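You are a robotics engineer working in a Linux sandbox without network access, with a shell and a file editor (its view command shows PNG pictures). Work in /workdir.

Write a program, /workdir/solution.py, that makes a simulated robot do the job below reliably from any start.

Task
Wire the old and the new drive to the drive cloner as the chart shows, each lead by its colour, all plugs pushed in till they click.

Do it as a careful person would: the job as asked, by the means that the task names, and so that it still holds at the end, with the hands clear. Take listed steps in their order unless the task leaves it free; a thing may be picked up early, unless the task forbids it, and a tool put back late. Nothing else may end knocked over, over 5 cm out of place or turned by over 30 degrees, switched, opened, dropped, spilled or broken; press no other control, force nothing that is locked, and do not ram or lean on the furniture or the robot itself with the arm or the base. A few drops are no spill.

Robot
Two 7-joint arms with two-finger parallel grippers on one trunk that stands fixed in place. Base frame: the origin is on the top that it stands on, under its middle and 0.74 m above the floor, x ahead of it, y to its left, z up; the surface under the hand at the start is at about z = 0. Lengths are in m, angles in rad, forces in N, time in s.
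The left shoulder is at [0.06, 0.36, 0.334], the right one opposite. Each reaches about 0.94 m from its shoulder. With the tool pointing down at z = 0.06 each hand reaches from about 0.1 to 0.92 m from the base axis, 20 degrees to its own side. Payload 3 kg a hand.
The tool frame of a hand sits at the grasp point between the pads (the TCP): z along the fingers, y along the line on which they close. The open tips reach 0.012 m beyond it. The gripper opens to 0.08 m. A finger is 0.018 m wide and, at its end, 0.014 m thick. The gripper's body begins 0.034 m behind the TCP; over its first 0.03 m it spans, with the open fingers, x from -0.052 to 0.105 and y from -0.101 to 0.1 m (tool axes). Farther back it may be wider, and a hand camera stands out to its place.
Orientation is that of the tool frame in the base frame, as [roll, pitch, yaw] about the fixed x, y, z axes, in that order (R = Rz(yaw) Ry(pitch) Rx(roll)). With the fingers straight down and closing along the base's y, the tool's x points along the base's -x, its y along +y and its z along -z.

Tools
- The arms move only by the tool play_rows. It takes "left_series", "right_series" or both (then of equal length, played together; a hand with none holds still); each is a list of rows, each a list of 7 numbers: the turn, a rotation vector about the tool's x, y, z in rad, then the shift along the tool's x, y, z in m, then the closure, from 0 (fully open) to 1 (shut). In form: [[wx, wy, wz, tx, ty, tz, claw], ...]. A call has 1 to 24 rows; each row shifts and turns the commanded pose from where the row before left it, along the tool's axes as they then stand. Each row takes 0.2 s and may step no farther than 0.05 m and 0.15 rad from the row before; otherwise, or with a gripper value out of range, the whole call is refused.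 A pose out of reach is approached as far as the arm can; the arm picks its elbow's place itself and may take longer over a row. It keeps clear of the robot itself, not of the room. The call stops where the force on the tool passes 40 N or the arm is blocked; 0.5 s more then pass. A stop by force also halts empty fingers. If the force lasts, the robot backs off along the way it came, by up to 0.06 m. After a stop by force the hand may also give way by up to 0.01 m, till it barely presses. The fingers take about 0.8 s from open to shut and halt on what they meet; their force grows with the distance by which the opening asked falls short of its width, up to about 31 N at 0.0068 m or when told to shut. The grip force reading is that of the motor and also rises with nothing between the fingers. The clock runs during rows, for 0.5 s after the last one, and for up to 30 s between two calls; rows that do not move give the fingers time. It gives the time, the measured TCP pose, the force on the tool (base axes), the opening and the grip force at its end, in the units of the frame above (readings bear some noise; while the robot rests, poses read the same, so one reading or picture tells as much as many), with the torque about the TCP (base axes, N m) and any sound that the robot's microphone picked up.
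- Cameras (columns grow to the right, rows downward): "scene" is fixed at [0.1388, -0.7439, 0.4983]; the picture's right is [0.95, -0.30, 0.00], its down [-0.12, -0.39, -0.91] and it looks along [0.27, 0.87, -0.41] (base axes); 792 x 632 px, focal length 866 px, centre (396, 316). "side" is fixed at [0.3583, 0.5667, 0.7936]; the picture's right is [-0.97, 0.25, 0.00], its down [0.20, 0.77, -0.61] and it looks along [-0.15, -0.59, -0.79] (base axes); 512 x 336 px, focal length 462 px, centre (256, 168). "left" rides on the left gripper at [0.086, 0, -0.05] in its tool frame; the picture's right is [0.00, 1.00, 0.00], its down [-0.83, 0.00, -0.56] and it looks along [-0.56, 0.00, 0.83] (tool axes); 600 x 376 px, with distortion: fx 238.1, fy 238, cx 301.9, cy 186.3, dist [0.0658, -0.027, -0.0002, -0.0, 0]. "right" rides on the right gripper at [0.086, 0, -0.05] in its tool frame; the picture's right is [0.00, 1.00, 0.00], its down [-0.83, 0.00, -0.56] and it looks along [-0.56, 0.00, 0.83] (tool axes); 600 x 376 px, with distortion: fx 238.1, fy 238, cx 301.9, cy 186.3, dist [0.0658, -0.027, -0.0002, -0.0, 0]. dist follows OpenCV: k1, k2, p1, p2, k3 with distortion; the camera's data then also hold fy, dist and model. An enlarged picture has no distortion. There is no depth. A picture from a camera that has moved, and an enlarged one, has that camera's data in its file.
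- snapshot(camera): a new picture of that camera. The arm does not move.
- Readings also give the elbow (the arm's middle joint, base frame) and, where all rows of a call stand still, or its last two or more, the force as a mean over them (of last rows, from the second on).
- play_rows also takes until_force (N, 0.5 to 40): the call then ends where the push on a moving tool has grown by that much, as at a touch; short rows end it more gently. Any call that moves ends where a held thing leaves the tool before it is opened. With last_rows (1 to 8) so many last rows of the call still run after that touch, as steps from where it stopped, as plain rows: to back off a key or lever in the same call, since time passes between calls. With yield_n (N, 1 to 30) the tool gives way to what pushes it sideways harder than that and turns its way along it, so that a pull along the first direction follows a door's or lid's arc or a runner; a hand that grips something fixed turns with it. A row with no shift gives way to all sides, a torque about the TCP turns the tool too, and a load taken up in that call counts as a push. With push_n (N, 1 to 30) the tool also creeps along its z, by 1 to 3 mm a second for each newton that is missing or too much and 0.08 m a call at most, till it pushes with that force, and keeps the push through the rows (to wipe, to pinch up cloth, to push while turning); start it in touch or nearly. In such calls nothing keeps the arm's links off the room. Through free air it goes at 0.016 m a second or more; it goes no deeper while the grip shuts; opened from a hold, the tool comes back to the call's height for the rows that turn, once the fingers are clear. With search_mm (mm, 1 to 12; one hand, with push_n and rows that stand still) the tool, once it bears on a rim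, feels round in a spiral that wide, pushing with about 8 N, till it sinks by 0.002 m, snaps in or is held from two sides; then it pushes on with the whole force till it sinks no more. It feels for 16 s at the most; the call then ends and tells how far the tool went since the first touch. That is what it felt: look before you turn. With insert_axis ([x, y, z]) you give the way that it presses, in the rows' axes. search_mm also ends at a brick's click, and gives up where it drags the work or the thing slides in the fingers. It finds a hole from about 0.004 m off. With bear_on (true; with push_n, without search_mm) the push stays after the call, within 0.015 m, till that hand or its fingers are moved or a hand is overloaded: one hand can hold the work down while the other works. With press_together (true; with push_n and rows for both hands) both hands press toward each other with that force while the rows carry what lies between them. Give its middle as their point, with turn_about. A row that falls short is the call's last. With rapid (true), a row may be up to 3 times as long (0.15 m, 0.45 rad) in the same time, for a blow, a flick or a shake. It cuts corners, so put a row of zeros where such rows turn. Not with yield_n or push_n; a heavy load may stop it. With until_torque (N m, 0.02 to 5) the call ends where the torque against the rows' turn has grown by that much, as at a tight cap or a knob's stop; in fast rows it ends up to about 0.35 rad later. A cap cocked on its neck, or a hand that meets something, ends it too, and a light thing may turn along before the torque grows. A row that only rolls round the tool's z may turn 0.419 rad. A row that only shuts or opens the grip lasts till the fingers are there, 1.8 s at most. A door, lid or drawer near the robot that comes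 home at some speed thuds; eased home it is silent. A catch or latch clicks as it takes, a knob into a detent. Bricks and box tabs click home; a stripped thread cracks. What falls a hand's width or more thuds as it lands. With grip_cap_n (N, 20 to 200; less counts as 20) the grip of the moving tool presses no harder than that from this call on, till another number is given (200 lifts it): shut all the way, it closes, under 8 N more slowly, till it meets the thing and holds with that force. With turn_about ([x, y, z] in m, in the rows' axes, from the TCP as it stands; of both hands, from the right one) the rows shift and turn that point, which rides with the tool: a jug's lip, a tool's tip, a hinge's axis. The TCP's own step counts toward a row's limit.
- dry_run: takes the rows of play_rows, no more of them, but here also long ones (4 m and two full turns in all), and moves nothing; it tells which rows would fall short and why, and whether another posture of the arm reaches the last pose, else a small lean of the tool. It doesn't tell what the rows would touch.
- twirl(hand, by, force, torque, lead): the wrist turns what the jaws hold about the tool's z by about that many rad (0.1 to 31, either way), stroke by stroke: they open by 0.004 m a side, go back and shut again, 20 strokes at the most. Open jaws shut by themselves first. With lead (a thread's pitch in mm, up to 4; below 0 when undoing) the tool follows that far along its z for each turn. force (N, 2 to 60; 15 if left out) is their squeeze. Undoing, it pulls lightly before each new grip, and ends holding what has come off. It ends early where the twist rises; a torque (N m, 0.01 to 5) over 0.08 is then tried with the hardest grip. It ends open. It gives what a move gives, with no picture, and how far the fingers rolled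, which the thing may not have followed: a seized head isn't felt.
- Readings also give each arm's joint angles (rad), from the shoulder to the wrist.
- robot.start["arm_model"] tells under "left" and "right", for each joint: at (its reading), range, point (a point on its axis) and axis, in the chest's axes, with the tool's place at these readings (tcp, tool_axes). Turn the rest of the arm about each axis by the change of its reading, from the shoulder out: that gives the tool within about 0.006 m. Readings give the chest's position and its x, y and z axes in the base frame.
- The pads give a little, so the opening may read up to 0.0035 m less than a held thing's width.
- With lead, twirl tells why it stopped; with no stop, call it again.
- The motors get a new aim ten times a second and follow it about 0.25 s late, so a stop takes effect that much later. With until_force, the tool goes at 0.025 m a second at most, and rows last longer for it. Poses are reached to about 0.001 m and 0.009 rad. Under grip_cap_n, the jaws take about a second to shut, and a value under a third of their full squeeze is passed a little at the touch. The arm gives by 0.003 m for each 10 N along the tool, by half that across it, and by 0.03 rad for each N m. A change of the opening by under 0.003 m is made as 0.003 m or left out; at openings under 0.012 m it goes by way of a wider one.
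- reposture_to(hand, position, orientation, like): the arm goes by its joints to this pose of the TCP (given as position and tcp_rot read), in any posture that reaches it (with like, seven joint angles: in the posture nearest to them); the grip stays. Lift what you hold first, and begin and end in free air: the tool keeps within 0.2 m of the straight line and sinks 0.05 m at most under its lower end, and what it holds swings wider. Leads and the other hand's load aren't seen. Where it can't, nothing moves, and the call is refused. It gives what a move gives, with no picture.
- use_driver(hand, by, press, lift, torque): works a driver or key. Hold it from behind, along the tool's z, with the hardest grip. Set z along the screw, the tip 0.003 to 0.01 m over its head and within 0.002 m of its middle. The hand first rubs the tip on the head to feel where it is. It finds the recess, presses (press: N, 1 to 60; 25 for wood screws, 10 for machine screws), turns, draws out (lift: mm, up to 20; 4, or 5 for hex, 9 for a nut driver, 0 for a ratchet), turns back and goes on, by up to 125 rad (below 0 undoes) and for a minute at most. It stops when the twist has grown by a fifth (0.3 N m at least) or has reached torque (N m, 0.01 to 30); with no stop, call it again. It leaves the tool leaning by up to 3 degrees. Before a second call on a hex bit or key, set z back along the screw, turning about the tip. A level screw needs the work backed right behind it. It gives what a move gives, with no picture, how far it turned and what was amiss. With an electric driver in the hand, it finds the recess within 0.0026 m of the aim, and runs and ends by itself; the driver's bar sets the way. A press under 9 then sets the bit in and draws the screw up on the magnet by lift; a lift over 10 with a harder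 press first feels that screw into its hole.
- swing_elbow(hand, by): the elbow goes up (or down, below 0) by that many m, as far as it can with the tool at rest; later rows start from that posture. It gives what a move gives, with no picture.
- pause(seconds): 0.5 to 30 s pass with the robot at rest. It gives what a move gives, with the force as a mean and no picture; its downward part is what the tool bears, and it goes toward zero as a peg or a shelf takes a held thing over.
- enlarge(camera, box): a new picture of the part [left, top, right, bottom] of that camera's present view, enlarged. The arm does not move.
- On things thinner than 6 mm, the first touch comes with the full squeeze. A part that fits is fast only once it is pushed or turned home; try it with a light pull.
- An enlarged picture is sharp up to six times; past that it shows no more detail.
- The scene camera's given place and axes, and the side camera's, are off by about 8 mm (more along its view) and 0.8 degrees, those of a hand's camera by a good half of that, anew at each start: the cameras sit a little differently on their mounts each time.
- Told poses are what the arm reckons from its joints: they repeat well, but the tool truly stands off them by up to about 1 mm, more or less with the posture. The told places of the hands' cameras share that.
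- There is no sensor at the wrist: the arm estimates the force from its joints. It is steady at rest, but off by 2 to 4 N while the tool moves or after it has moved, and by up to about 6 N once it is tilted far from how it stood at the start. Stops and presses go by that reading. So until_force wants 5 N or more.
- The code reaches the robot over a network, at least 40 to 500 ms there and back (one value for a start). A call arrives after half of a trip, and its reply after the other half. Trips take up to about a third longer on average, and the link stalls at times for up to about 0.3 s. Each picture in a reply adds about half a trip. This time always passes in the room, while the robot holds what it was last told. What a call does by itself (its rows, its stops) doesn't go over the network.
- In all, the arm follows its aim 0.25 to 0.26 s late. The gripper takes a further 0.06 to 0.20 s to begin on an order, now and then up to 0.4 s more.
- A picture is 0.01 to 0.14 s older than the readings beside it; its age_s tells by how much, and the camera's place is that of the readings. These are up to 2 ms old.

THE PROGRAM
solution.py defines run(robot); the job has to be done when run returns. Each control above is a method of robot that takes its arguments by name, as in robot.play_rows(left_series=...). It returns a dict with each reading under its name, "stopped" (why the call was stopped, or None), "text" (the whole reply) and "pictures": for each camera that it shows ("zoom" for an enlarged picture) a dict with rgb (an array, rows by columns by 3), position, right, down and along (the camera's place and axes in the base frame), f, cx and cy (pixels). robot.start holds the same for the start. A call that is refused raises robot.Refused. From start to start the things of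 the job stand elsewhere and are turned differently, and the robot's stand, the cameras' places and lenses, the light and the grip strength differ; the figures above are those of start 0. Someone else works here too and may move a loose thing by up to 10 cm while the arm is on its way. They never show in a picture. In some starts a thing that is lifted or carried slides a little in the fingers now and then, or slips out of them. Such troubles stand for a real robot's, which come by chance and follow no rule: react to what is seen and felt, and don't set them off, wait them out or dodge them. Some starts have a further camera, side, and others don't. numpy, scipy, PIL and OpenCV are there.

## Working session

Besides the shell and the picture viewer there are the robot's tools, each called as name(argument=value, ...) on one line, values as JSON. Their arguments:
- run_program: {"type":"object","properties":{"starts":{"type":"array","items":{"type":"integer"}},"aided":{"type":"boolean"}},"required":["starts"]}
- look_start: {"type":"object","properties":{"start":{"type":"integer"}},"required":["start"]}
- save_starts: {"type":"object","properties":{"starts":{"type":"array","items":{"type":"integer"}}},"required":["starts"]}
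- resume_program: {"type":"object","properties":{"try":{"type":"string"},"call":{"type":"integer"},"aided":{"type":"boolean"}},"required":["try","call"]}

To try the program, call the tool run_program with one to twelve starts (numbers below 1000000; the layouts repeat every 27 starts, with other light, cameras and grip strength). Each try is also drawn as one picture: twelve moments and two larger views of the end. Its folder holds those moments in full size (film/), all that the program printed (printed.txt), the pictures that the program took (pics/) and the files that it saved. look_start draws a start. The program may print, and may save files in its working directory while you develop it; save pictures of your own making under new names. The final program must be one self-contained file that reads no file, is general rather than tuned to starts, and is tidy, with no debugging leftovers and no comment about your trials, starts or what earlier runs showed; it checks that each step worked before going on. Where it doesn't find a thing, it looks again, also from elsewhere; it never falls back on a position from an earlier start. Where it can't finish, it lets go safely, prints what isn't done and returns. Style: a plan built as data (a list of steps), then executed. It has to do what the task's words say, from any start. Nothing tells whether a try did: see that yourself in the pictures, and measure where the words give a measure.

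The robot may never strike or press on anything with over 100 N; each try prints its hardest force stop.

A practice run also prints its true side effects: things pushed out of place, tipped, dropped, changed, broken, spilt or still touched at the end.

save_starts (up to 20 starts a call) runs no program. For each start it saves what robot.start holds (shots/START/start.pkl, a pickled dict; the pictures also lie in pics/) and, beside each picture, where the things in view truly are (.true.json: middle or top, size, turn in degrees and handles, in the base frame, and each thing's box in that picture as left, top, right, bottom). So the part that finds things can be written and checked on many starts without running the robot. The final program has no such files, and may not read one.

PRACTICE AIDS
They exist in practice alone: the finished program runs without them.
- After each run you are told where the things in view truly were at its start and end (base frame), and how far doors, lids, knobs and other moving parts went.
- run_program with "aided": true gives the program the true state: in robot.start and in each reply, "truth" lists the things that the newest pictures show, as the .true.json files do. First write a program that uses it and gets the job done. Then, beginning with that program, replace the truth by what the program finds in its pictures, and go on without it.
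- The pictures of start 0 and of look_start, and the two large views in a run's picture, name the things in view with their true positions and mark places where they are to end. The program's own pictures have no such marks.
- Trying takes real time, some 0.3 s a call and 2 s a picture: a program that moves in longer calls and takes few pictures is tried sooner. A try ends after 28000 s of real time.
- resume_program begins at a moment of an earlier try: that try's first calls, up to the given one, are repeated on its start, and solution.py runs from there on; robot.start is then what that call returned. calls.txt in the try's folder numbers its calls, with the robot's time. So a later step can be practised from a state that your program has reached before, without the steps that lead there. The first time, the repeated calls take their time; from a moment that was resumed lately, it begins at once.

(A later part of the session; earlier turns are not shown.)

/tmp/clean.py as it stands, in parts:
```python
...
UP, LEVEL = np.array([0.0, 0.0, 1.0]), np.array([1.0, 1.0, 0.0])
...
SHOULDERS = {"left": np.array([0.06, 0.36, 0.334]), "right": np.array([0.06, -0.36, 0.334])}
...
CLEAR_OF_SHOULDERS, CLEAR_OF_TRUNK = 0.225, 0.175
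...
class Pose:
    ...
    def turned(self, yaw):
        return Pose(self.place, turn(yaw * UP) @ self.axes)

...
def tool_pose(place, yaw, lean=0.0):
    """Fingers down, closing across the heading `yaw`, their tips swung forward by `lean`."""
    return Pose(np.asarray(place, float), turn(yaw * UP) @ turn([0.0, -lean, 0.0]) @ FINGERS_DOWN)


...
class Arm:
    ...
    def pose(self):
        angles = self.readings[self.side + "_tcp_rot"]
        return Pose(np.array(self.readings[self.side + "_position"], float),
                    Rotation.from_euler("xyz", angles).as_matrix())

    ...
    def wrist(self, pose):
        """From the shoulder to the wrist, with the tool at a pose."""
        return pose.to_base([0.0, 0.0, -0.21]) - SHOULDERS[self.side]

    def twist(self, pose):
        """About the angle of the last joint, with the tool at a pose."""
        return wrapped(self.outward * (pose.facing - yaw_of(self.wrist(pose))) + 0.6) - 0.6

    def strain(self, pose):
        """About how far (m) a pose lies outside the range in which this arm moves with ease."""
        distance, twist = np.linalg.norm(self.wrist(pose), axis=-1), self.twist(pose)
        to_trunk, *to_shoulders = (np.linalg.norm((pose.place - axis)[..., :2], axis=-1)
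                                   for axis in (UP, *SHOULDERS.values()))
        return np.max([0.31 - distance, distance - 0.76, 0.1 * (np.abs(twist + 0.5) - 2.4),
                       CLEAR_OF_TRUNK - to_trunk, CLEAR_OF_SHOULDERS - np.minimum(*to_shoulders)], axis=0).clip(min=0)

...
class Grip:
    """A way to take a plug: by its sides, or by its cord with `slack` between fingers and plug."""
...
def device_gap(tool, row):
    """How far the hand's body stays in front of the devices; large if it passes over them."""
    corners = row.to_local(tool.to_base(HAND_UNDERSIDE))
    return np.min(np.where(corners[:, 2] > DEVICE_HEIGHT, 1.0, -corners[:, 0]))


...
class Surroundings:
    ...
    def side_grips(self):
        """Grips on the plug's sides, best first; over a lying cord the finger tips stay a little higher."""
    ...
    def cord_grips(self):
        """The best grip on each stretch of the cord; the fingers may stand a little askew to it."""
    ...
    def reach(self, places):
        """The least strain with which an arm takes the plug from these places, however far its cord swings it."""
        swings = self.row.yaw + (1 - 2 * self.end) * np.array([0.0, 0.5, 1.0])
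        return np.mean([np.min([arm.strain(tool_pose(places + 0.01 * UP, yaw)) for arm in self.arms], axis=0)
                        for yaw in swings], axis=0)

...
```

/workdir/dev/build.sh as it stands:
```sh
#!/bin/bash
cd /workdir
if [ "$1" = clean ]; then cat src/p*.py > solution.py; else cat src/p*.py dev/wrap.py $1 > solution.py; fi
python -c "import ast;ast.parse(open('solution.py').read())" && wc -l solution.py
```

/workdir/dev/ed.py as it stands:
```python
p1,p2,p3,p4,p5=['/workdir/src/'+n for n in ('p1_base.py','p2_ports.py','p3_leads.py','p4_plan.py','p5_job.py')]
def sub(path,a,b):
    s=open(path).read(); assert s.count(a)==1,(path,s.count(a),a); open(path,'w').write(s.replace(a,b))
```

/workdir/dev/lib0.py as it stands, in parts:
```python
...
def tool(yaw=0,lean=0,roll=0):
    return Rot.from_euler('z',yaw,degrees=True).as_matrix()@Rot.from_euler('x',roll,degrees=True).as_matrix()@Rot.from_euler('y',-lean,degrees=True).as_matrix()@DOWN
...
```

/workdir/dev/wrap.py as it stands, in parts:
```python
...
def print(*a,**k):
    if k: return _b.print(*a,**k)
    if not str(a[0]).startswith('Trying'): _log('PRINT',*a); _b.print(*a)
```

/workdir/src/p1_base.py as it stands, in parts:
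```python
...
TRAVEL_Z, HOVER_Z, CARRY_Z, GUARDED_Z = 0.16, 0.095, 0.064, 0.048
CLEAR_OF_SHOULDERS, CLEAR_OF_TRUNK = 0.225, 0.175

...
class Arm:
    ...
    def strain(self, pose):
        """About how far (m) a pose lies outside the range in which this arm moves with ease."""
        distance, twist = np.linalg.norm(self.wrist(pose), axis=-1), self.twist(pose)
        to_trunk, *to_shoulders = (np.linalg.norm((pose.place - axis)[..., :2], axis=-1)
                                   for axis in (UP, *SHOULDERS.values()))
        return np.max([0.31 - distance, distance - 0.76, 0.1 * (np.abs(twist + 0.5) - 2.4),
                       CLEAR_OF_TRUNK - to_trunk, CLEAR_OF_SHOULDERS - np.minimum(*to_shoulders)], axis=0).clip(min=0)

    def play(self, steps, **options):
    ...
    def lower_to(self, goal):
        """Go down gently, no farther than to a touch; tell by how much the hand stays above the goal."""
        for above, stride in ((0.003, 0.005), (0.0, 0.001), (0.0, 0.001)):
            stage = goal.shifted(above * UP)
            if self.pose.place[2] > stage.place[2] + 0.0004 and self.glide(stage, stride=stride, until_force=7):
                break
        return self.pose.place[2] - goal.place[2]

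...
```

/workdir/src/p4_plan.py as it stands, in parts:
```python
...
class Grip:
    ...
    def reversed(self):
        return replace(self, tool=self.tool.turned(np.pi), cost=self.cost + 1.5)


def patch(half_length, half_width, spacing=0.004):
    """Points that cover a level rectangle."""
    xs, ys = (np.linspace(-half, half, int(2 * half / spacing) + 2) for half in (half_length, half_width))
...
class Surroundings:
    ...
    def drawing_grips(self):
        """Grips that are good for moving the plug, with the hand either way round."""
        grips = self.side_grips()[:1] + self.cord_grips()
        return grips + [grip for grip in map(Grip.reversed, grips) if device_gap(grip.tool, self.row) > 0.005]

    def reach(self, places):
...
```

```bash
cd /workdir && dev/build.sh && cat > dev/t13.py <<'E'
import re,glob,numpy as np
SH={'left':np.array([.06,.36]),'right':np.array([.06,-.36])}
out=[]
for f in sorted(glob.glob('/workdir/runs/01[5-9]_start*/log.txt')):
    L=open(f).read().split('\n')
    for i,l in enumerate(L):
        m=re.search(r'take (left|right) .*tool \[(.*?)\] yaw (-?\d+) lean (-?\d+).*strain ([\d.]+)',l)
        if not m: continue
        p=np.array(eval(m[2]))/1000; yaw=np.radians(int(m[3])); lean=np.radians(int(m[4]))
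        h=np.array([np.cos(yaw),np.sin(yaw)])
        w=p[:2]-0.21*np.sin(lean)*h; w15=p[:2]-0.15*np.sin(lean)*h
        own=np.linalg.norm(w-SH[m[1]]); oth=np.linalg.norm(w15-SH['left' if m[1]=='right' else 'right']); tr=np.linalg.norm(w15)
        bad='not reach' in L[i+1] or 'not reach' in L[i+2]
        j=next((re.search(r'\[[^\[]*\]$',x)[0] for x in L[i+1:i+5] if 'took w' in x),'')
        if own<0.315 or oth<0.235 or tr<0.175 or own>0.74 or bad: out.append((own,f.split('/')[-2],m[1],p.round(3).tolist(),m[3],m[4],'own %.3f oth %.3f trunk %.3f'%(own,oth,tr),m[5],'BAD' if bad else '',j))
for o in sorted(out): print(*o[1:])
E
python dev/t13.py
```

```text
1516 solution.py
017_start7 left [0.226, 0.107, 0.014] -49 10 own 0.266 oth 0.509 trunk 0.244 0.020  [-0.738, -0.665, 2.213, 2.779, 2.039, 0.45, -1.283]
019_start2002 left [0.22, 0.113, 0.013] -71 8 own 0.266 oth 0.516 trunk 0.251 0.020  [-0.744, -0.639, 2.187, 2.803, 1.969, 0.508, -1.648]
019_start7007 left [0.168, 0.087, 0.013] -42 8 own 0.268 oth 0.470 trunk 0.182 0.018 BAD 
017_start4 left [0.214, 0.111, 0.013] -48 7 own 0.268 oth 0.505 trunk 0.237 0.020  [-0.632, -0.716, 2.164, 2.803, 1.943, 0.524, -1.131]
018_start4 left [0.224, 0.113, 0.013] -62 7 own 0.271 oth 0.513 trunk 0.251 0.016  [-0.719, -0.675, 2.173, 2.798, 1.937, 0.52, -1.456]
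017_start12 left [0.225, 0.102, 0.013] -47 8 own 0.277 oth 0.501 trunk 0.241 0.010  [1.504, 0.443, -0.6, 2.943, -0.637, -0.386, 0.761]
019_start6006 left [0.253, 0.122, 0.013] -48 8 own 0.277 oth 0.529 trunk 0.276 0.011  [-0.862, -0.653, 2.215, 2.773, 1.967, 0.456, -1.312]
018_start26 right [0.243, -0.11, 0.013] 62 9 own 0.278 oth 0.519 trunk 0.266 0.010  [0.264, 0.548, 0.813, 2.889, 0.902, -0.473, -0.991]
018_start22 left [0.226, 0.106, 0.013] -41 7 own 0.279 oth 0.502 trunk 0.243 0.008  [1.473, 0.422, -0.586, 2.941, -0.656, -0.34, 0.864]
016_start3 left [0.232, 0.104, 0.017] -74 8 own 0.281 oth 0.512 trunk 0.258 0.009  [0.335, 0.482, 0.764, 2.911, 0.826, -0.396, -1.101]
016_start14 left [0.179, 0.081, 0.013] -43 6 own 0.283 oth 0.464 trunk 0.191 0.007  [1.672, 0.421, -0.609, 2.936, -0.681, -0.323, 1.037]
017_start16 left [0.208, 0.09, 0.013] -85 7 own 0.284 oth 0.491 trunk 0.233 0.005  [0.494, 0.452, 0.695, 2.904, 0.812, -0.33, -1.161]
017_start4 right [0.242, -0.161, 0.017] 178 6 own 0.285 oth 0.558 trunk 0.305 0.004  
017_start18 right [0.226, -0.101, 0.013] 46 6 own 0.286 oth 0.497 trunk 0.242 0.003  [1.244, 0.358, -0.281, 2.96, -0.281, -0.269, 0.457]
016_start11 left [0.247, 0.111, 0.013] -40 7 own 0.286 oth 0.513 trunk 0.263 0.002  [1.264, 0.38, -0.412, 2.941, -0.457, -0.29, 0.648]
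019_start10010 right [0.345, -0.383, 0.012] 18 -0 own 0.286 oth 0.796 trunk 0.516 0.003  [-1.726, -0.726, 2.122, 2.81, 1.716, 0.609, -1.518]
019_start8008 left [0.208, 0.091, 0.013] -85 6 own 0.287 oth 0.489 trunk 0.232 0.002  [0.698, 0.375, 0.428, 2.951, 0.424, -0.272, -0.82]
017_start4 right [0.243, -0.162, 0.017] 179 7 own 0.287 oth 0.560 trunk 0.307 0.002  
015_start20 right [0.346, -0.382, 0.012] 17 -0 own 0.287 oth 0.796 trunk 0.516 0.002  [-1.745, -0.709, 2.133, 2.81, 1.724, 0.595, -1.527]
017_start4 right [0.242, -0.162, 0.017] 180 7 own 0.287 oth 0.559 trunk 0.307 0.003  
017_start19 left [0.207, 0.084, 0.013] -52 7 own 0.288 oth 0.478 trunk 0.219 0.000  [-0.728, -0.637, 2.248, 2.747, 1.881, 0.422, -1.14]
018_start23 left [0.245, 0.107, 0.013] -43 7 own 0.288 oth 0.509 trunk 0.261 0.000  [1.264, 0.389, -0.401, 2.941, -0.443, -0.311, 0.576]
017_start22 right [0.342, -0.421, 0.012] 29 -0 own 0.289 oth 0.831 trunk 0.543 0.001  [-1.854, -0.744, 2.112, 2.806, 1.721, 0.628, -1.85]
019_start7007 right [0.198, -0.077, 0.017] 55 7 own 0.289 oth 0.470 trunk 0.209 0.000  [-0.654, -0.639, 2.211, 2.758, 1.848, 0.442, -1.122]
017_start5 left [0.246, 0.138, 0.012] -40 -0 own 0.289 oth 0.531 trunk 0.282 0.000  [-0.85, -0.66, 2.168, 2.8, 1.689, 0.543, -0.974]
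015_start20 left [0.234, 0.127, 0.012] -50 -0 own 0.291 oth 0.517 trunk 0.266 0.000  [-0.737, -0.709, 2.14, 2.801, 1.714, 0.583, -1.075]
019_start4004 left [0.214, 0.104, 0.013] -10 3 own 0.291 oth 0.488 trunk 0.231 0.000  [1.14, 0.319, -0.007, 2.962, 0.246, -0.169, 0.721]
017_start22 left [0.238, 0.128, 0.012] -43 -0 own 0.292 oth 0.520 trunk 0.270 0.000  [-0.789, -0.677, 2.159, 2.794, 1.676, 0.553, -0.967]
019_start10010 left [0.234, 0.125, 0.012] -43 -0 own 0.292 oth 0.515 trunk 0.265 0.000  [-0.759, -0.689, 2.154, 2.794, 1.7, 0.56, -0.951]
018_start4 right [0.249, -0.138, 0.013] -43 5 own 0.292 oth 0.521 trunk 0.272 0.000  [-1.944, -0.307, 2.868, 2.972, -0.051, -0.117, 1.74]
018_start6 left [0.214, 0.087, 0.013] -41 6 own 0.293 oth 0.479 trunk 0.224 0.000  [1.414, 0.375, -0.415, 2.936, -0.44, -0.267, 0.756]
019_start11011 right [0.352, -0.378, 0.012] 1 -0 own 0.293 oth 0.794 trunk 0.517 0.000  [-1.782, -0.668, 2.169, 2.793, 1.702, 0.541, -1.236]
016_start9 right [0.353, -0.37, 0.012] 1 -0 own 0.293 oth 0.786 trunk 0.511 0.000  [-1.698, -0.728, 2.126, 2.794, 1.705, 0.606, -1.187]
018_start4 right [0.263, -0.148, 0.012] -50 -0 own 0.293 oth 0.547 trunk 0.302 0.000  [-0.876, -0.709, 2.138, 2.794, 1.696, 0.585, 0.538]
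018_start19 left [0.235, 0.124, 0.012] -42 -0 own 0.294 oth 0.515 trunk 0.266 0.000  [-0.784, -0.679, 2.161, 2.789, 1.682, 0.555, -0.946]
017_start6 left [0.208, 0.086, 0.013] -47 5 own 0.294 oth 0.477 trunk 0.221 0.000  [-0.668, -0.682, 2.194, 2.758, 1.836, 0.489, -1.019]
018_start19 left [0.216, 0.09, 0.013] -44 5 own 0.294 oth 0.482 trunk 0.229 0.000  [-0.737, -0.649, 2.229, 2.752, 1.808, 0.442, -0.962]
017_start6 left [0.23, 0.12, 0.012] -44 -0 own 0.294 oth 0.509 trunk 0.259 0.000  [0.688, 0.342, -0.028, 2.8, -1.384, -0.009, 1.279]
017_start22 left [0.206, 0.084, 0.013] -51 5 own 0.294 oth 0.475 trunk 0.219 0.000  [-0.672, -0.674, 2.203, 2.754, 1.813, 0.48, -1.038]
019_start7007 right [0.218, -0.095, 0.013] 45 4 own 0.295 oth 0.486 trunk 0.234 0.000  [0.874, 0.368, 0.358, 2.89, 0.81, -0.222, -0.391]
018_start25 left [0.218, 0.087, 0.013] -42 6 own 0.295 oth 0.481 trunk 0.229 0.000  [1.363, 0.375, -0.377, 2.936, -0.398, -0.271, 0.674]
018_start6 left [0.23, 0.119, 0.012] -43 -0 own 0.295 oth 0.508 trunk 0.259 0.000  [0.705, 0.342, -0.042, 2.801, -1.375, -0.012, 1.283]
017_start19 left [0.23, 0.118, 0.012] -48 -0 own 0.295 oth 0.507 trunk 0.258 0.000  [0.538, 0.349, 0.115, 2.789, -1.459, 0.04, 1.272]
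015_start20 left [0.214, 0.082, 0.015] -53 6 own 0.296 oth 0.477 trunk 0.226 0.000  [-0.74, -0.639, 2.234, 2.742, 1.819, 0.436, -1.122]
017_start21 left [0.211, 0.08, 0.013] -46 6 own 0.297 oth 0.473 trunk 0.220 0.000  [1.276, 0.356, -0.244, 2.936, -0.262, -0.244, 0.501]
016_start17 right [0.273, -0.142, 0.013] -11 4 own 0.297 oth 0.540 trunk 0.298 0.000  [1.105, 0.332, -0.295, 2.955, -0.169, -0.176, 1.199]
018_start22 right [0.352, -0.416, 0.012] 14 -0 own 0.297 oth 0.829 trunk 0.545 0.000  [-0.223, 0.34, -0.223, 2.841, -1.134, -0.08, 0.454]
019_start2002 right [0.25, -0.116, 0.013] 3 5 own 0.298 oth 0.508 trunk 0.264 0.000  [1.326, 0.363, -0.464, 2.929, -0.469, -0.199, 1.307]
016_start1 left [0.238, 0.09, 0.013] -51 7 own 0.298 oth 0.493 trunk 0.249 0.000  [-0.808, -0.658, 2.222, 2.735, 1.848, 0.454, -1.194]
017_start5 left [0.215, 0.085, 0.013] -46 5 own 0.298 oth 0.478 trunk 0.227 0.000  [1.026, 0.347, 0.126, 2.936, 0.312, -0.236, 0.033]
018_start26 left [0.227, 0.084, 0.017] -74 7 own 0.298 oth 0.489 trunk 0.244 0.000  [0.726, 0.365, 0.34, 2.929, 0.309, -0.272, -0.572]
018_start26 left [0.229, 0.092, 0.013] -46 5 own 0.299 oth 0.489 trunk 0.243 0.000  [0.941, 0.351, 0.173, 2.925, 0.374, -0.229, -0.077]
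017_start21 left [0.231, 0.114, 0.012] -70 -0 own 0.300 oth 0.504 trunk 0.257 0.000  [0.616, 0.347, 0.052, 2.793, -1.377, 0.019, 0.808]
018_start22 right [0.351, -0.432, 0.012] 9 -0 own 0.300 oth 0.844 trunk 0.557 0.000  [-0.133, 0.34, 0.152, 2.826, 1.178, -0.058, -1.333]
019_start10010 left [0.217, 0.084, 0.013] -42 5 own 0.300 oth 0.476 trunk 0.227 0.000  [1.218, 0.349, -0.164, 2.941, -0.11, -0.234, 0.436]
019_start3003 left [0.235, 0.116, 0.012] -46 -0 own 0.301 oth 0.507 trunk 0.262 0.000  [0.506, 0.354, 0.141, 2.784, -1.407, 0.049, 1.23]
019_start3003 left [0.218, 0.084, 0.013] -44 5 own 0.301 oth 0.477 trunk 0.229 0.000  [1.065, 0.34, 0.065, 2.93, 0.241, -0.209, 0.115]
017_start22 right [0.352, -0.434, 0.012] 17 -0 own 0.301 oth 0.846 trunk 0.559 0.000  [-0.492, 0.344, -0.042, 2.798, -1.319, -0.012, 0.483]
018_start19 right [0.301, -0.147, 0.013] 35 5 own 0.303 oth 0.564 trunk 0.329 0.000  [0.286, 0.476, 0.661, 2.791, 1.185, -0.337, -0.913]
019_start8008 right [0.318, -0.19, 0.013] 4 1 own 0.306 oth 0.606 trunk 0.368 0.000  [0.045, 0.363, 0.236, 2.756, -1.508, 0.089, 1.691]
018_start25 right [0.269, -0.103, 0.013] 76 7 own 0.308 oth 0.523 trunk 0.291 0.000  [0.555, 0.382, 0.351, 2.904, 0.286, -0.255, -0.719]
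018_start25 left [0.246, 0.109, 0.012] -48 -0 own 0.313 oth 0.505 trunk 0.269 0.000  [0.588, 0.346, 0.077, 2.791, -1.192, 0.03, 1.016]
019_start1001 right [0.299, -0.138, 0.013] -2 5 own 0.313 oth 0.547 trunk 0.317 0.000  [-0.984, -0.726, 2.182, 2.726, 1.703, 0.501, -0.335]
016_start2 right [0.301, -0.14, 0.013] -3 5 own 0.314 oth 0.549 trunk 0.320 0.000  [1.014, 0.347, -0.269, 2.901, -0.194, -0.154, 1.004]
017_start5 left [0.352, 0.201, 0.013] -23 5 own 0.314 oth 0.632 trunk 0.398 0.000  [0.192, 0.391, 0.03, 2.662, -1.717, -0.002, 1.541]
016_start3 left [0.252, 0.09, 0.017] -38 5 own 0.314 oth 0.493 trunk 0.261 0.000  [0.349, 0.382, 0.318, 2.702, -1.593, 0.117, 1.571]
015_start8 right [0.136, 0.14, 0.012] 82 -0 own 0.506 oth 0.233 trunk 0.196 0.000  [1.407, 0.531, 0.01, 2.327, -0.021, 0.284, 0.005]
019_start4004 left [0.194, -0.17, 0.013] -26 5 own 0.535 oth 0.230 trunk 0.245 0.000  [1.314, 0.592, -0.003, 2.215, -0.258, 0.278, 1.086]
015_start0 right [0.196, 0.146, 0.014] -39 8 own 0.537 oth 0.234 trunk 0.240 0.014  [1.848, 0.634, -0.457, 2.218, 0.333, 0.44, 1.831]
015_start8 left [0.195, -0.172, 0.014] -27 5 own 0.537 oth 0.230 trunk 0.247 0.000  [1.316, 0.586, -0.002, 2.211, -0.208, 0.297, 1.047]
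016_start8 left [0.196, -0.172, 0.013] -27 5 own 0.538 oth 0.230 trunk 0.248 0.000  [1.319, 0.592, -0.005, 2.21, -0.209, 0.29, 1.044]
016_start2 left [0.194, -0.15, 0.013] 39 7 own 0.538 oth 0.232 trunk 0.241 0.013  [1.78, 0.618, -0.393, 2.224, 0.307, 0.41, 1.834]
017_start19 left [0.218, -0.189, 0.013] 9 4 own 0.570 oth 0.225 trunk 0.282 0.000  [1.335, 0.634, -0.038, 2.103, -0.131, 0.398, 1.578]
015_start8 right [0.222, 0.195, 0.014] -34 6 own 0.586 oth 0.216 trunk 0.292 0.001  [1.545, 0.672, -0.23, 2.04, 0.108, 0.485, 1.852]
019_start7007 right [0.244, 0.211, 0.013] -7 5 own 0.597 oth 0.226 trunk 0.314 0.000  [1.29, 0.686, -0.024, 1.993, -0.157, 0.452, 1.531]
016_start14 right [0.244, 0.211, 0.013] -7 5 own 0.597 oth 0.225 trunk 0.314 0.000  [1.288, 0.688, -0.023, 1.995, -0.168, 0.443, 1.545]
016_start2 right [0.224, 0.226, 0.013] 75 3 own 0.598 oth 0.215 trunk 0.312 0.013  [1.272, 0.698, 0.023, 1.988, -0.035, 0.407, 0.016]
019_start3003 right [0.246, 0.213, 0.013] -6 6 own 0.598 oth 0.224 trunk 0.314 0.000  [1.377, 0.691, -0.106, 1.995, -0.054, 0.436, 1.443]
018_start6 right [0.245, 0.213, 0.013] -6 5 own 0.598 oth 0.226 trunk 0.316 0.000  [1.295, 0.691, -0.031, 1.983, -0.159, 0.459, 1.51]
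017_start6 right [0.244, 0.212, 0.013] -7 5 own 0.598 oth 0.225 trunk 0.315 0.000  [1.295, 0.689, -0.03, 1.99, -0.176, 0.449, 1.527]
019_start2002 left [0.247, -0.225, 0.013] -19 6 own 0.601 oth 0.223 trunk 0.320 0.000  [1.295, 0.707, -0.033, 1.967, -0.147, 0.41, 1.049]
015_start20 left [0.245, -0.202, 0.014] 40 7 own 0.601 oth 0.225 trunk 0.315 0.008  [1.587, 0.716, -0.307, 1.974, 0.194, 0.541, 1.857]
019_start10010 left [0.245, -0.201, 0.013] 46 7 own 0.603 oth 0.226 trunk 0.315 0.020  [1.731, 0.757, -0.445, 1.963, 0.37, 0.574, 1.868]
019_start1001 right [0.226, 0.224, 0.013] 74 1 own 0.603 oth 0.215 trunk 0.316 0.011  [1.274, 0.695, 0.017, 1.976, -0.03, 0.454, 0.03]
018_start4 left [0.248, -0.226, 0.013] -14 5 own 0.606 oth 0.223 trunk 0.324 0.000  [1.302, 0.712, -0.035, 1.957, -0.129, 0.422, 1.122]
016_start1 left [0.243, -0.219, 0.012] 2 -0 own 0.607 oth 0.231 trunk 0.327 0.000  [1.281, 0.702, -0.016, 1.962, 0.021, 0.476, 1.279]
018_start22 left [0.239, -0.209, 0.013] 40 7 own 0.607 oth 0.216 trunk 0.316 0.010  [1.644, 0.737, -0.349, 1.953, 0.223, 0.555, 1.871]
018_start23 left [0.26, -0.227, 0.013] -1 9 own 0.609 oth 0.221 trunk 0.327 0.000  [1.299, 0.723, -0.045, 1.925, -0.253, 0.459, 1.443]
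017_start4 left [0.249, -0.227, 0.013] -0 6 own 0.611 oth 0.218 trunk 0.326 0.000  [1.286, 0.717, -0.021, 1.936, -0.195, 0.461, 1.405]
019_start1001 right [0.247, 0.222, 0.012] 8 -0 own 0.611 oth 0.233 trunk 0.332 0.000  [1.241, 0.709, 0.019, 1.944, -0.042, 0.487, 1.145]
017_start22 left [0.253, -0.209, 0.013] 41 9 own 0.614 oth 0.222 trunk 0.325 0.010  [1.653, 0.757, -0.38, 1.927, 0.22, 0.581, 1.869]
016_start2 right [0.243, 0.228, 0.012] 8 -0 own 0.615 oth 0.226 trunk 0.333 0.000  [1.248, 0.719, 0.019, 1.927, -0.042, 0.494, 1.152]
019_start1001 left [0.229, -0.239, 0.013] 3 8 own 0.617 oth 0.190 trunk 0.318 0.017 BAD 
019_start1001 left [0.229, -0.239, 0.013] 2 6 own 0.618 oth 0.195 trunk 0.321 0.017 BAD 
019_start1001 left [0.229, -0.239, 0.013] 1 5 own 0.618 oth 0.197 trunk 0.322 0.018 BAD 
019_start1001 left [0.229, -0.24, 0.013] 1 5 own 0.618 oth 0.197 trunk 0.323 0.018 BAD 
019_start1001 left [0.229, -0.239, 0.013] 1 4 own 0.619 oth 0.199 trunk 0.324 0.017  [1.358, 0.73, -0.052, 1.904, -0.061, 0.494, 1.384]
017_start15 left [0.25, -0.241, 0.013] -75 2 own 0.623 oth 0.226 trunk 0.343 0.000  [1.248, 0.744, 0.014, 1.887, -0.01, 0.469, -0.037]
019_start7007 right [0.259, 0.24, 0.013] 25 3 own 0.625 oth 0.228 trunk 0.346 0.000  [1.36, 0.747, -0.101, 1.887, 0.068, 0.466, 0.803]
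016_start14 right [0.259, 0.241, 0.013] 26 3 own 0.625 oth 0.228 trunk 0.346 0.000  [1.354, 0.747, -0.098, 1.885, 0.059, 0.471, 0.799]
016_start3 right [0.273, 0.248, 0.013] 8 4 own 0.638 oth 0.232 trunk 0.360 0.000  [0.88, 0.827, 0.374, 1.792, -0.618, 0.604, 1.515]
015_start0 right [0.26, 0.255, 0.014] -15 5 own 0.646 oth 0.213 trunk 0.358 0.000  [1.101, 0.796, 0.171, 1.777, -0.363, 0.602, 1.772]
018_start19 left [0.252, -0.268, 0.013] -18 5 own 0.647 oth 0.204 trunk 0.357 0.012  [0.862, 0.876, 0.445, 1.738, -0.705, 0.641, 1.415]
016_start2 left [0.261, -0.275, 0.013] 6 5 own 0.662 oth 0.206 trunk 0.371 0.007  [0.873, 0.902, 0.449, 1.677, -0.702, 0.712, 1.819]
018_start26 left [0.3, -0.31, 0.013] 9 5 own 0.708 oth 0.233 trunk 0.424 0.000  [0.775, 1.08, 0.607, 1.422, -0.827, 0.89, 1.829]
017_start19 left [0.299, -0.315, 0.013] 9 5 own 0.713 oth 0.230 trunk 0.427 0.000  [0.695, 1.161, 0.752, 1.386, -0.983, 0.972, 1.876]
019_start10010 left [0.302, -0.334, 0.013] 2 4 own 0.731 oth 0.233 trunk 0.444 0.000  [0.583, 1.414, 1.091, 1.257, -1.332, 1.196, 1.801]
018_start22 left [0.32, -0.342, 0.013] 3 4 own 0.744 oth 0.250 trunk 0.461 0.000  [0.744, 1.258, 0.771, 1.185, -0.972, 1.04, 1.703]
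016_start9 left [0.338, -0.331, 0.012] 32 -0 own 0.745 oth 0.279 trunk 0.473 0.000  [1.164, 1.065, 0.033, 1.243, -0.038, 0.838, 1.777]
017_start22 left [0.326, -0.342, 0.013] 9 6 own 0.747 oth 0.251 trunk 0.464 0.000  [0.757, 1.257, 0.752, 1.169, -0.979, 1.044, 1.777]
016_start1 left [0.339, -0.335, 0.013] 15 5 own 0.747 oth 0.267 trunk 0.470 0.000  [0.948, 1.127, 0.38, 1.192, -0.546, 0.915, 1.733]
015_start13 right [0.351, 0.331, 0.012] -5 -0 own 0.750 oth 0.293 trunk 0.483 0.000  [1.206, 1.082, -0.045, 1.204, 0.052, 0.86, 1.25]
019_start10010 left [0.344, -0.338, 0.012] 11 -0 own 0.753 oth 0.285 trunk 0.482 0.002  [1.23, 1.094, -0.065, 1.182, 0.075, 0.867, 1.344]
018_start26 left [0.302, -0.368, 0.012] -15 -0 own 0.767 oth 0.242 trunk 0.476 0.016  [0.712, 1.51, 1.133, 0.984, -1.265, 1.246, 1.375]
017_start19 left [0.339, -0.355, 0.012] 20 -0 own 0.768 oth 0.279 trunk 0.491 0.016  [1.138, 1.166, 0.098, 1.049, -0.112, 0.932, 1.604]
018_start19 left [0.339, -0.356, 0.012] 20 -0 own 0.768 oth 0.279 trunk 0.492 0.016  [1.148, 1.159, 0.08, 1.059, -0.094, 0.925, 1.585]
016_start17 left [0.337, -0.358, 0.012] 5 -0 own 0.770 oth 0.277 trunk 0.492 0.018  [0.965, 1.222, 0.405, 1.018, -0.464, 0.983, 1.475]
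018_start22 left [0.351, -0.354, 0.012] 8 -0 own 0.771 oth 0.291 trunk 0.498 0.019  [1.201, 1.178, -0.026, 1.023, 0.033, 0.944, 1.316]
017_start22 left [0.335, -0.36, 0.012] 7 -0 own 0.771 oth 0.275 trunk 0.492 0.019  [1.038, 1.197, 0.281, 1.023, -0.323, 0.958, 1.468]
```

```bash
cd /workdir/dev && python - <<'E'
from ed import *
sub(p1,"CLEAR_OF_SHOULDERS, CLEAR_OF_TRUNK = 0.225, 0.175","CLEAR_OF_SHOULDERS, CLEAR_OF_TRUNK = 0.22, 0.175")
sub(p1,"""        distance, twist = np.linalg.norm(self.wrist(pose), axis=-1), self.twist(pose)
        to_trunk, *to_shoulders = (np.linalg.norm((pose.place - axis)[..., :2], axis=-1)
                                   for axis in (UP, *SHOULDERS.values()))
        return np.max([0.31 - distance, distance - 0.76, 0.1 * (np.abs(twist + 0.5) - 2.4),
                       CLEAR_OF_TRUNK - to_trunk, CLEAR_OF_SHOULDERS - np.minimum(*to_shoulders)], axis=0).clip(min=0)
""","""        wrist, across = self.wrist(pose), SHOULDERS[self.side] * [0, -2, 0]
        distance, to_trunk, to_other_arm = (np.linalg.norm(offset, axis=-1)
                                            for offset in (wrist, pose.place * LEVEL, (wrist - across) * LEVEL))
        return np.max([0.31 - distance, distance - 0.76, 0.1 * (np.abs(self.twist(pose) + 0.5) - 2.4),
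                       CLEAR_OF_TRUNK - to_trunk, CLEAR_OF_OTHER_ARM - to_other_arm], axis=0).clip(min=0)
""")
sub(p1,"CLEAR_OF_SHOULDERS, CLEAR_OF_TRUNK","CLEAR_OF_OTHER_ARM, CLEAR_OF_TRUNK")
sub(p1,"((0.003, 0.005), (0.0, 0.001), (0.0, 0.001))","((0.003, 0.005), (0.0, 0.0006), (0.0, 0.0006))")
sub(p4,"""        return replace(self, tool=self.tool.turned(np.pi), cost=self.cost + 1.5)
""","""        return replace(self, tool=self.tool.turned(np.pi), cost=self.cost + 1.5)

    def leaning_away(self):
        return replace(self, tool=tool_pose(self.tool.place + 0.001 * UP, self.tool.facing, -0.15), cost=self.cost + 1)
""")
sub(p4,"""        \"\"\"Grips that are good for moving the plug, with the hand either way round.\"\"\"
        grips = self.side_grips()[:1] + self.cord_grips()
        return grips + [grip for grip in map(Grip.reversed, grips) if device_gap(grip.tool, self.row) > 0.005]
""","""        \"\"\"Grips that are good for moving the plug; the hand may be the other way round, or lean to reach.\"\"\"
        grips = self.side_grips()[:1] + self.cord_grips()
        cramped = [grip for grip in grips if min(arm.strain(grip.tool) for arm in self.arms) > 0.01]
        variants = [*map(Grip.reversed, grips), *map(Grip.leaning_away, cramped)]
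        return grips + [grip for grip in variants if device_gap(grip.tool, self.row) > 0.005]
""")
E
cd .. && dev/build.sh && cd dev && python t10.py 019_start1001 426 blue | tail -20; python t10.py 019_start1001 398 blue | tail -20; awk 'length>120' ../src/*.py
```

```text
1521 solution.py
red [353.0, 26.0, 37.0] -1 0.93
red [354.0, 230.0, 36.0] -1 0.91
yellow [353.0, 72.0, 37.0] 2 0.87
yellow [353.0, 170.0, 36.0] 1 0.83
green [353.0, -170.0, 38.0] -1 0.98
green [354.0, -72.0, 37.0] 0 0.95
blue [233.0, -239.0, 6.0] 3 0.96
blue [170.0, -123.0, 6.0] 21 0.95
['yellow', 'red', 'green', 'blue'] blue
room ok
   opt blue [233.0, -239.0, 6.0] left slack 0.000 grip 1.5 place 0.2 ([-0.0, 20.0, 0.0], -3)
   opt blue [233.0, -239.0, 6.0] left slack 0.000 grip 1.0 place 0.2 ([-0.0, 20.0, -1.0], -3)
TAKE left blue [233.0, -239.0, 6.0] slack 0.0 clash 0.0 cost 1.0 [229.0, -239.0, 14.0] 3
0.2s
   opt blue [276.0, -211.0, 7.0] left slack 0.010 grip 0.6 place 5.1 ([-110.0, 80.0, 1.0], 2)
   opt blue [276.0, -211.0, 7.0] left slack 0.020 grip 0.8 place 5.2 ([-110.0, 80.0, 1.0], 2)
   opt blue [276.0, -211.0, 7.0] left slack 0.040 grip 1.3 place 5.9 ([-110.0, 70.0, 1.0], 3)
   opt blue [276.0, -211.0, 7.0] left slack 0.060 grip 1.8 place 6.9 ([-100.0, 60.0, 1.0], 3)
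   opt blue [276.0, -211.0, 7.0] left slack 0.010 grip 2.0 place 5.0 ([-110.0, 80.0, 1.0], -358)
   opt blue [276.0, -211.0, 7.0] left slack 0.020 grip 2.3 place 5.2 ([-110.0, 80.0, 1.0], 2)
   opt blue [276.0, -211.0, 7.0] left slack 0.040 grip 2.8 place 5.9 ([-110.0, 70.0, 1.0], 3)
   opt blue [276.0, -211.0, 7.0] left slack 0.060 grip 3.3 place 6.9 ([-100.0, 60.0, 1.0], 3)
   opt blue [276.0, -211.0, 7.0] left slack 0.060 grip 2.8 place 6.2 ([-100.0, 60.0, 0.0], 3)
   opt blue [276.0, -211.0, 7.0] left slack 0.080 grip 3.3 place 8.2 ([-90.0, 50.0, 0.0], -3)
   opt blue [276.0, -211.0, 7.0] left slack 0.100 grip 3.8 place 11.1 ([-90.0, 60.0, 0.0], -10)
   opt blue [287.0, -260.0, 7.0] left slack 0.000 grip 0.0 place inf None
   opt blue [287.0, -260.0, 7.0] left slack 0.010 grip 0.6 place inf None
   opt blue [287.0, -260.0, 7.0] left slack 0.020 grip 0.8 place inf None
   opt blue [287.0, -260.0, 7.0] left slack 0.020 grip 2.3 place inf None
   opt blue [287.0, -260.0, 7.0] left slack 0.020 grip 1.8 place 6.8 ([-30.0, 10.0, 0.0], -14)
   opt blue [287.0, -260.0, 7.0] left slack 0.040 grip 2.3 place inf None
   opt blue [287.0, -260.0, 7.0] left slack 0.060 grip 2.8 place inf None
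TAKE left blue [276.0, -211.0, 7.0] slack 0.01 clash 0.0 cost 0.6 [246.0, -210.0, 12.0] -2
1.5s
```

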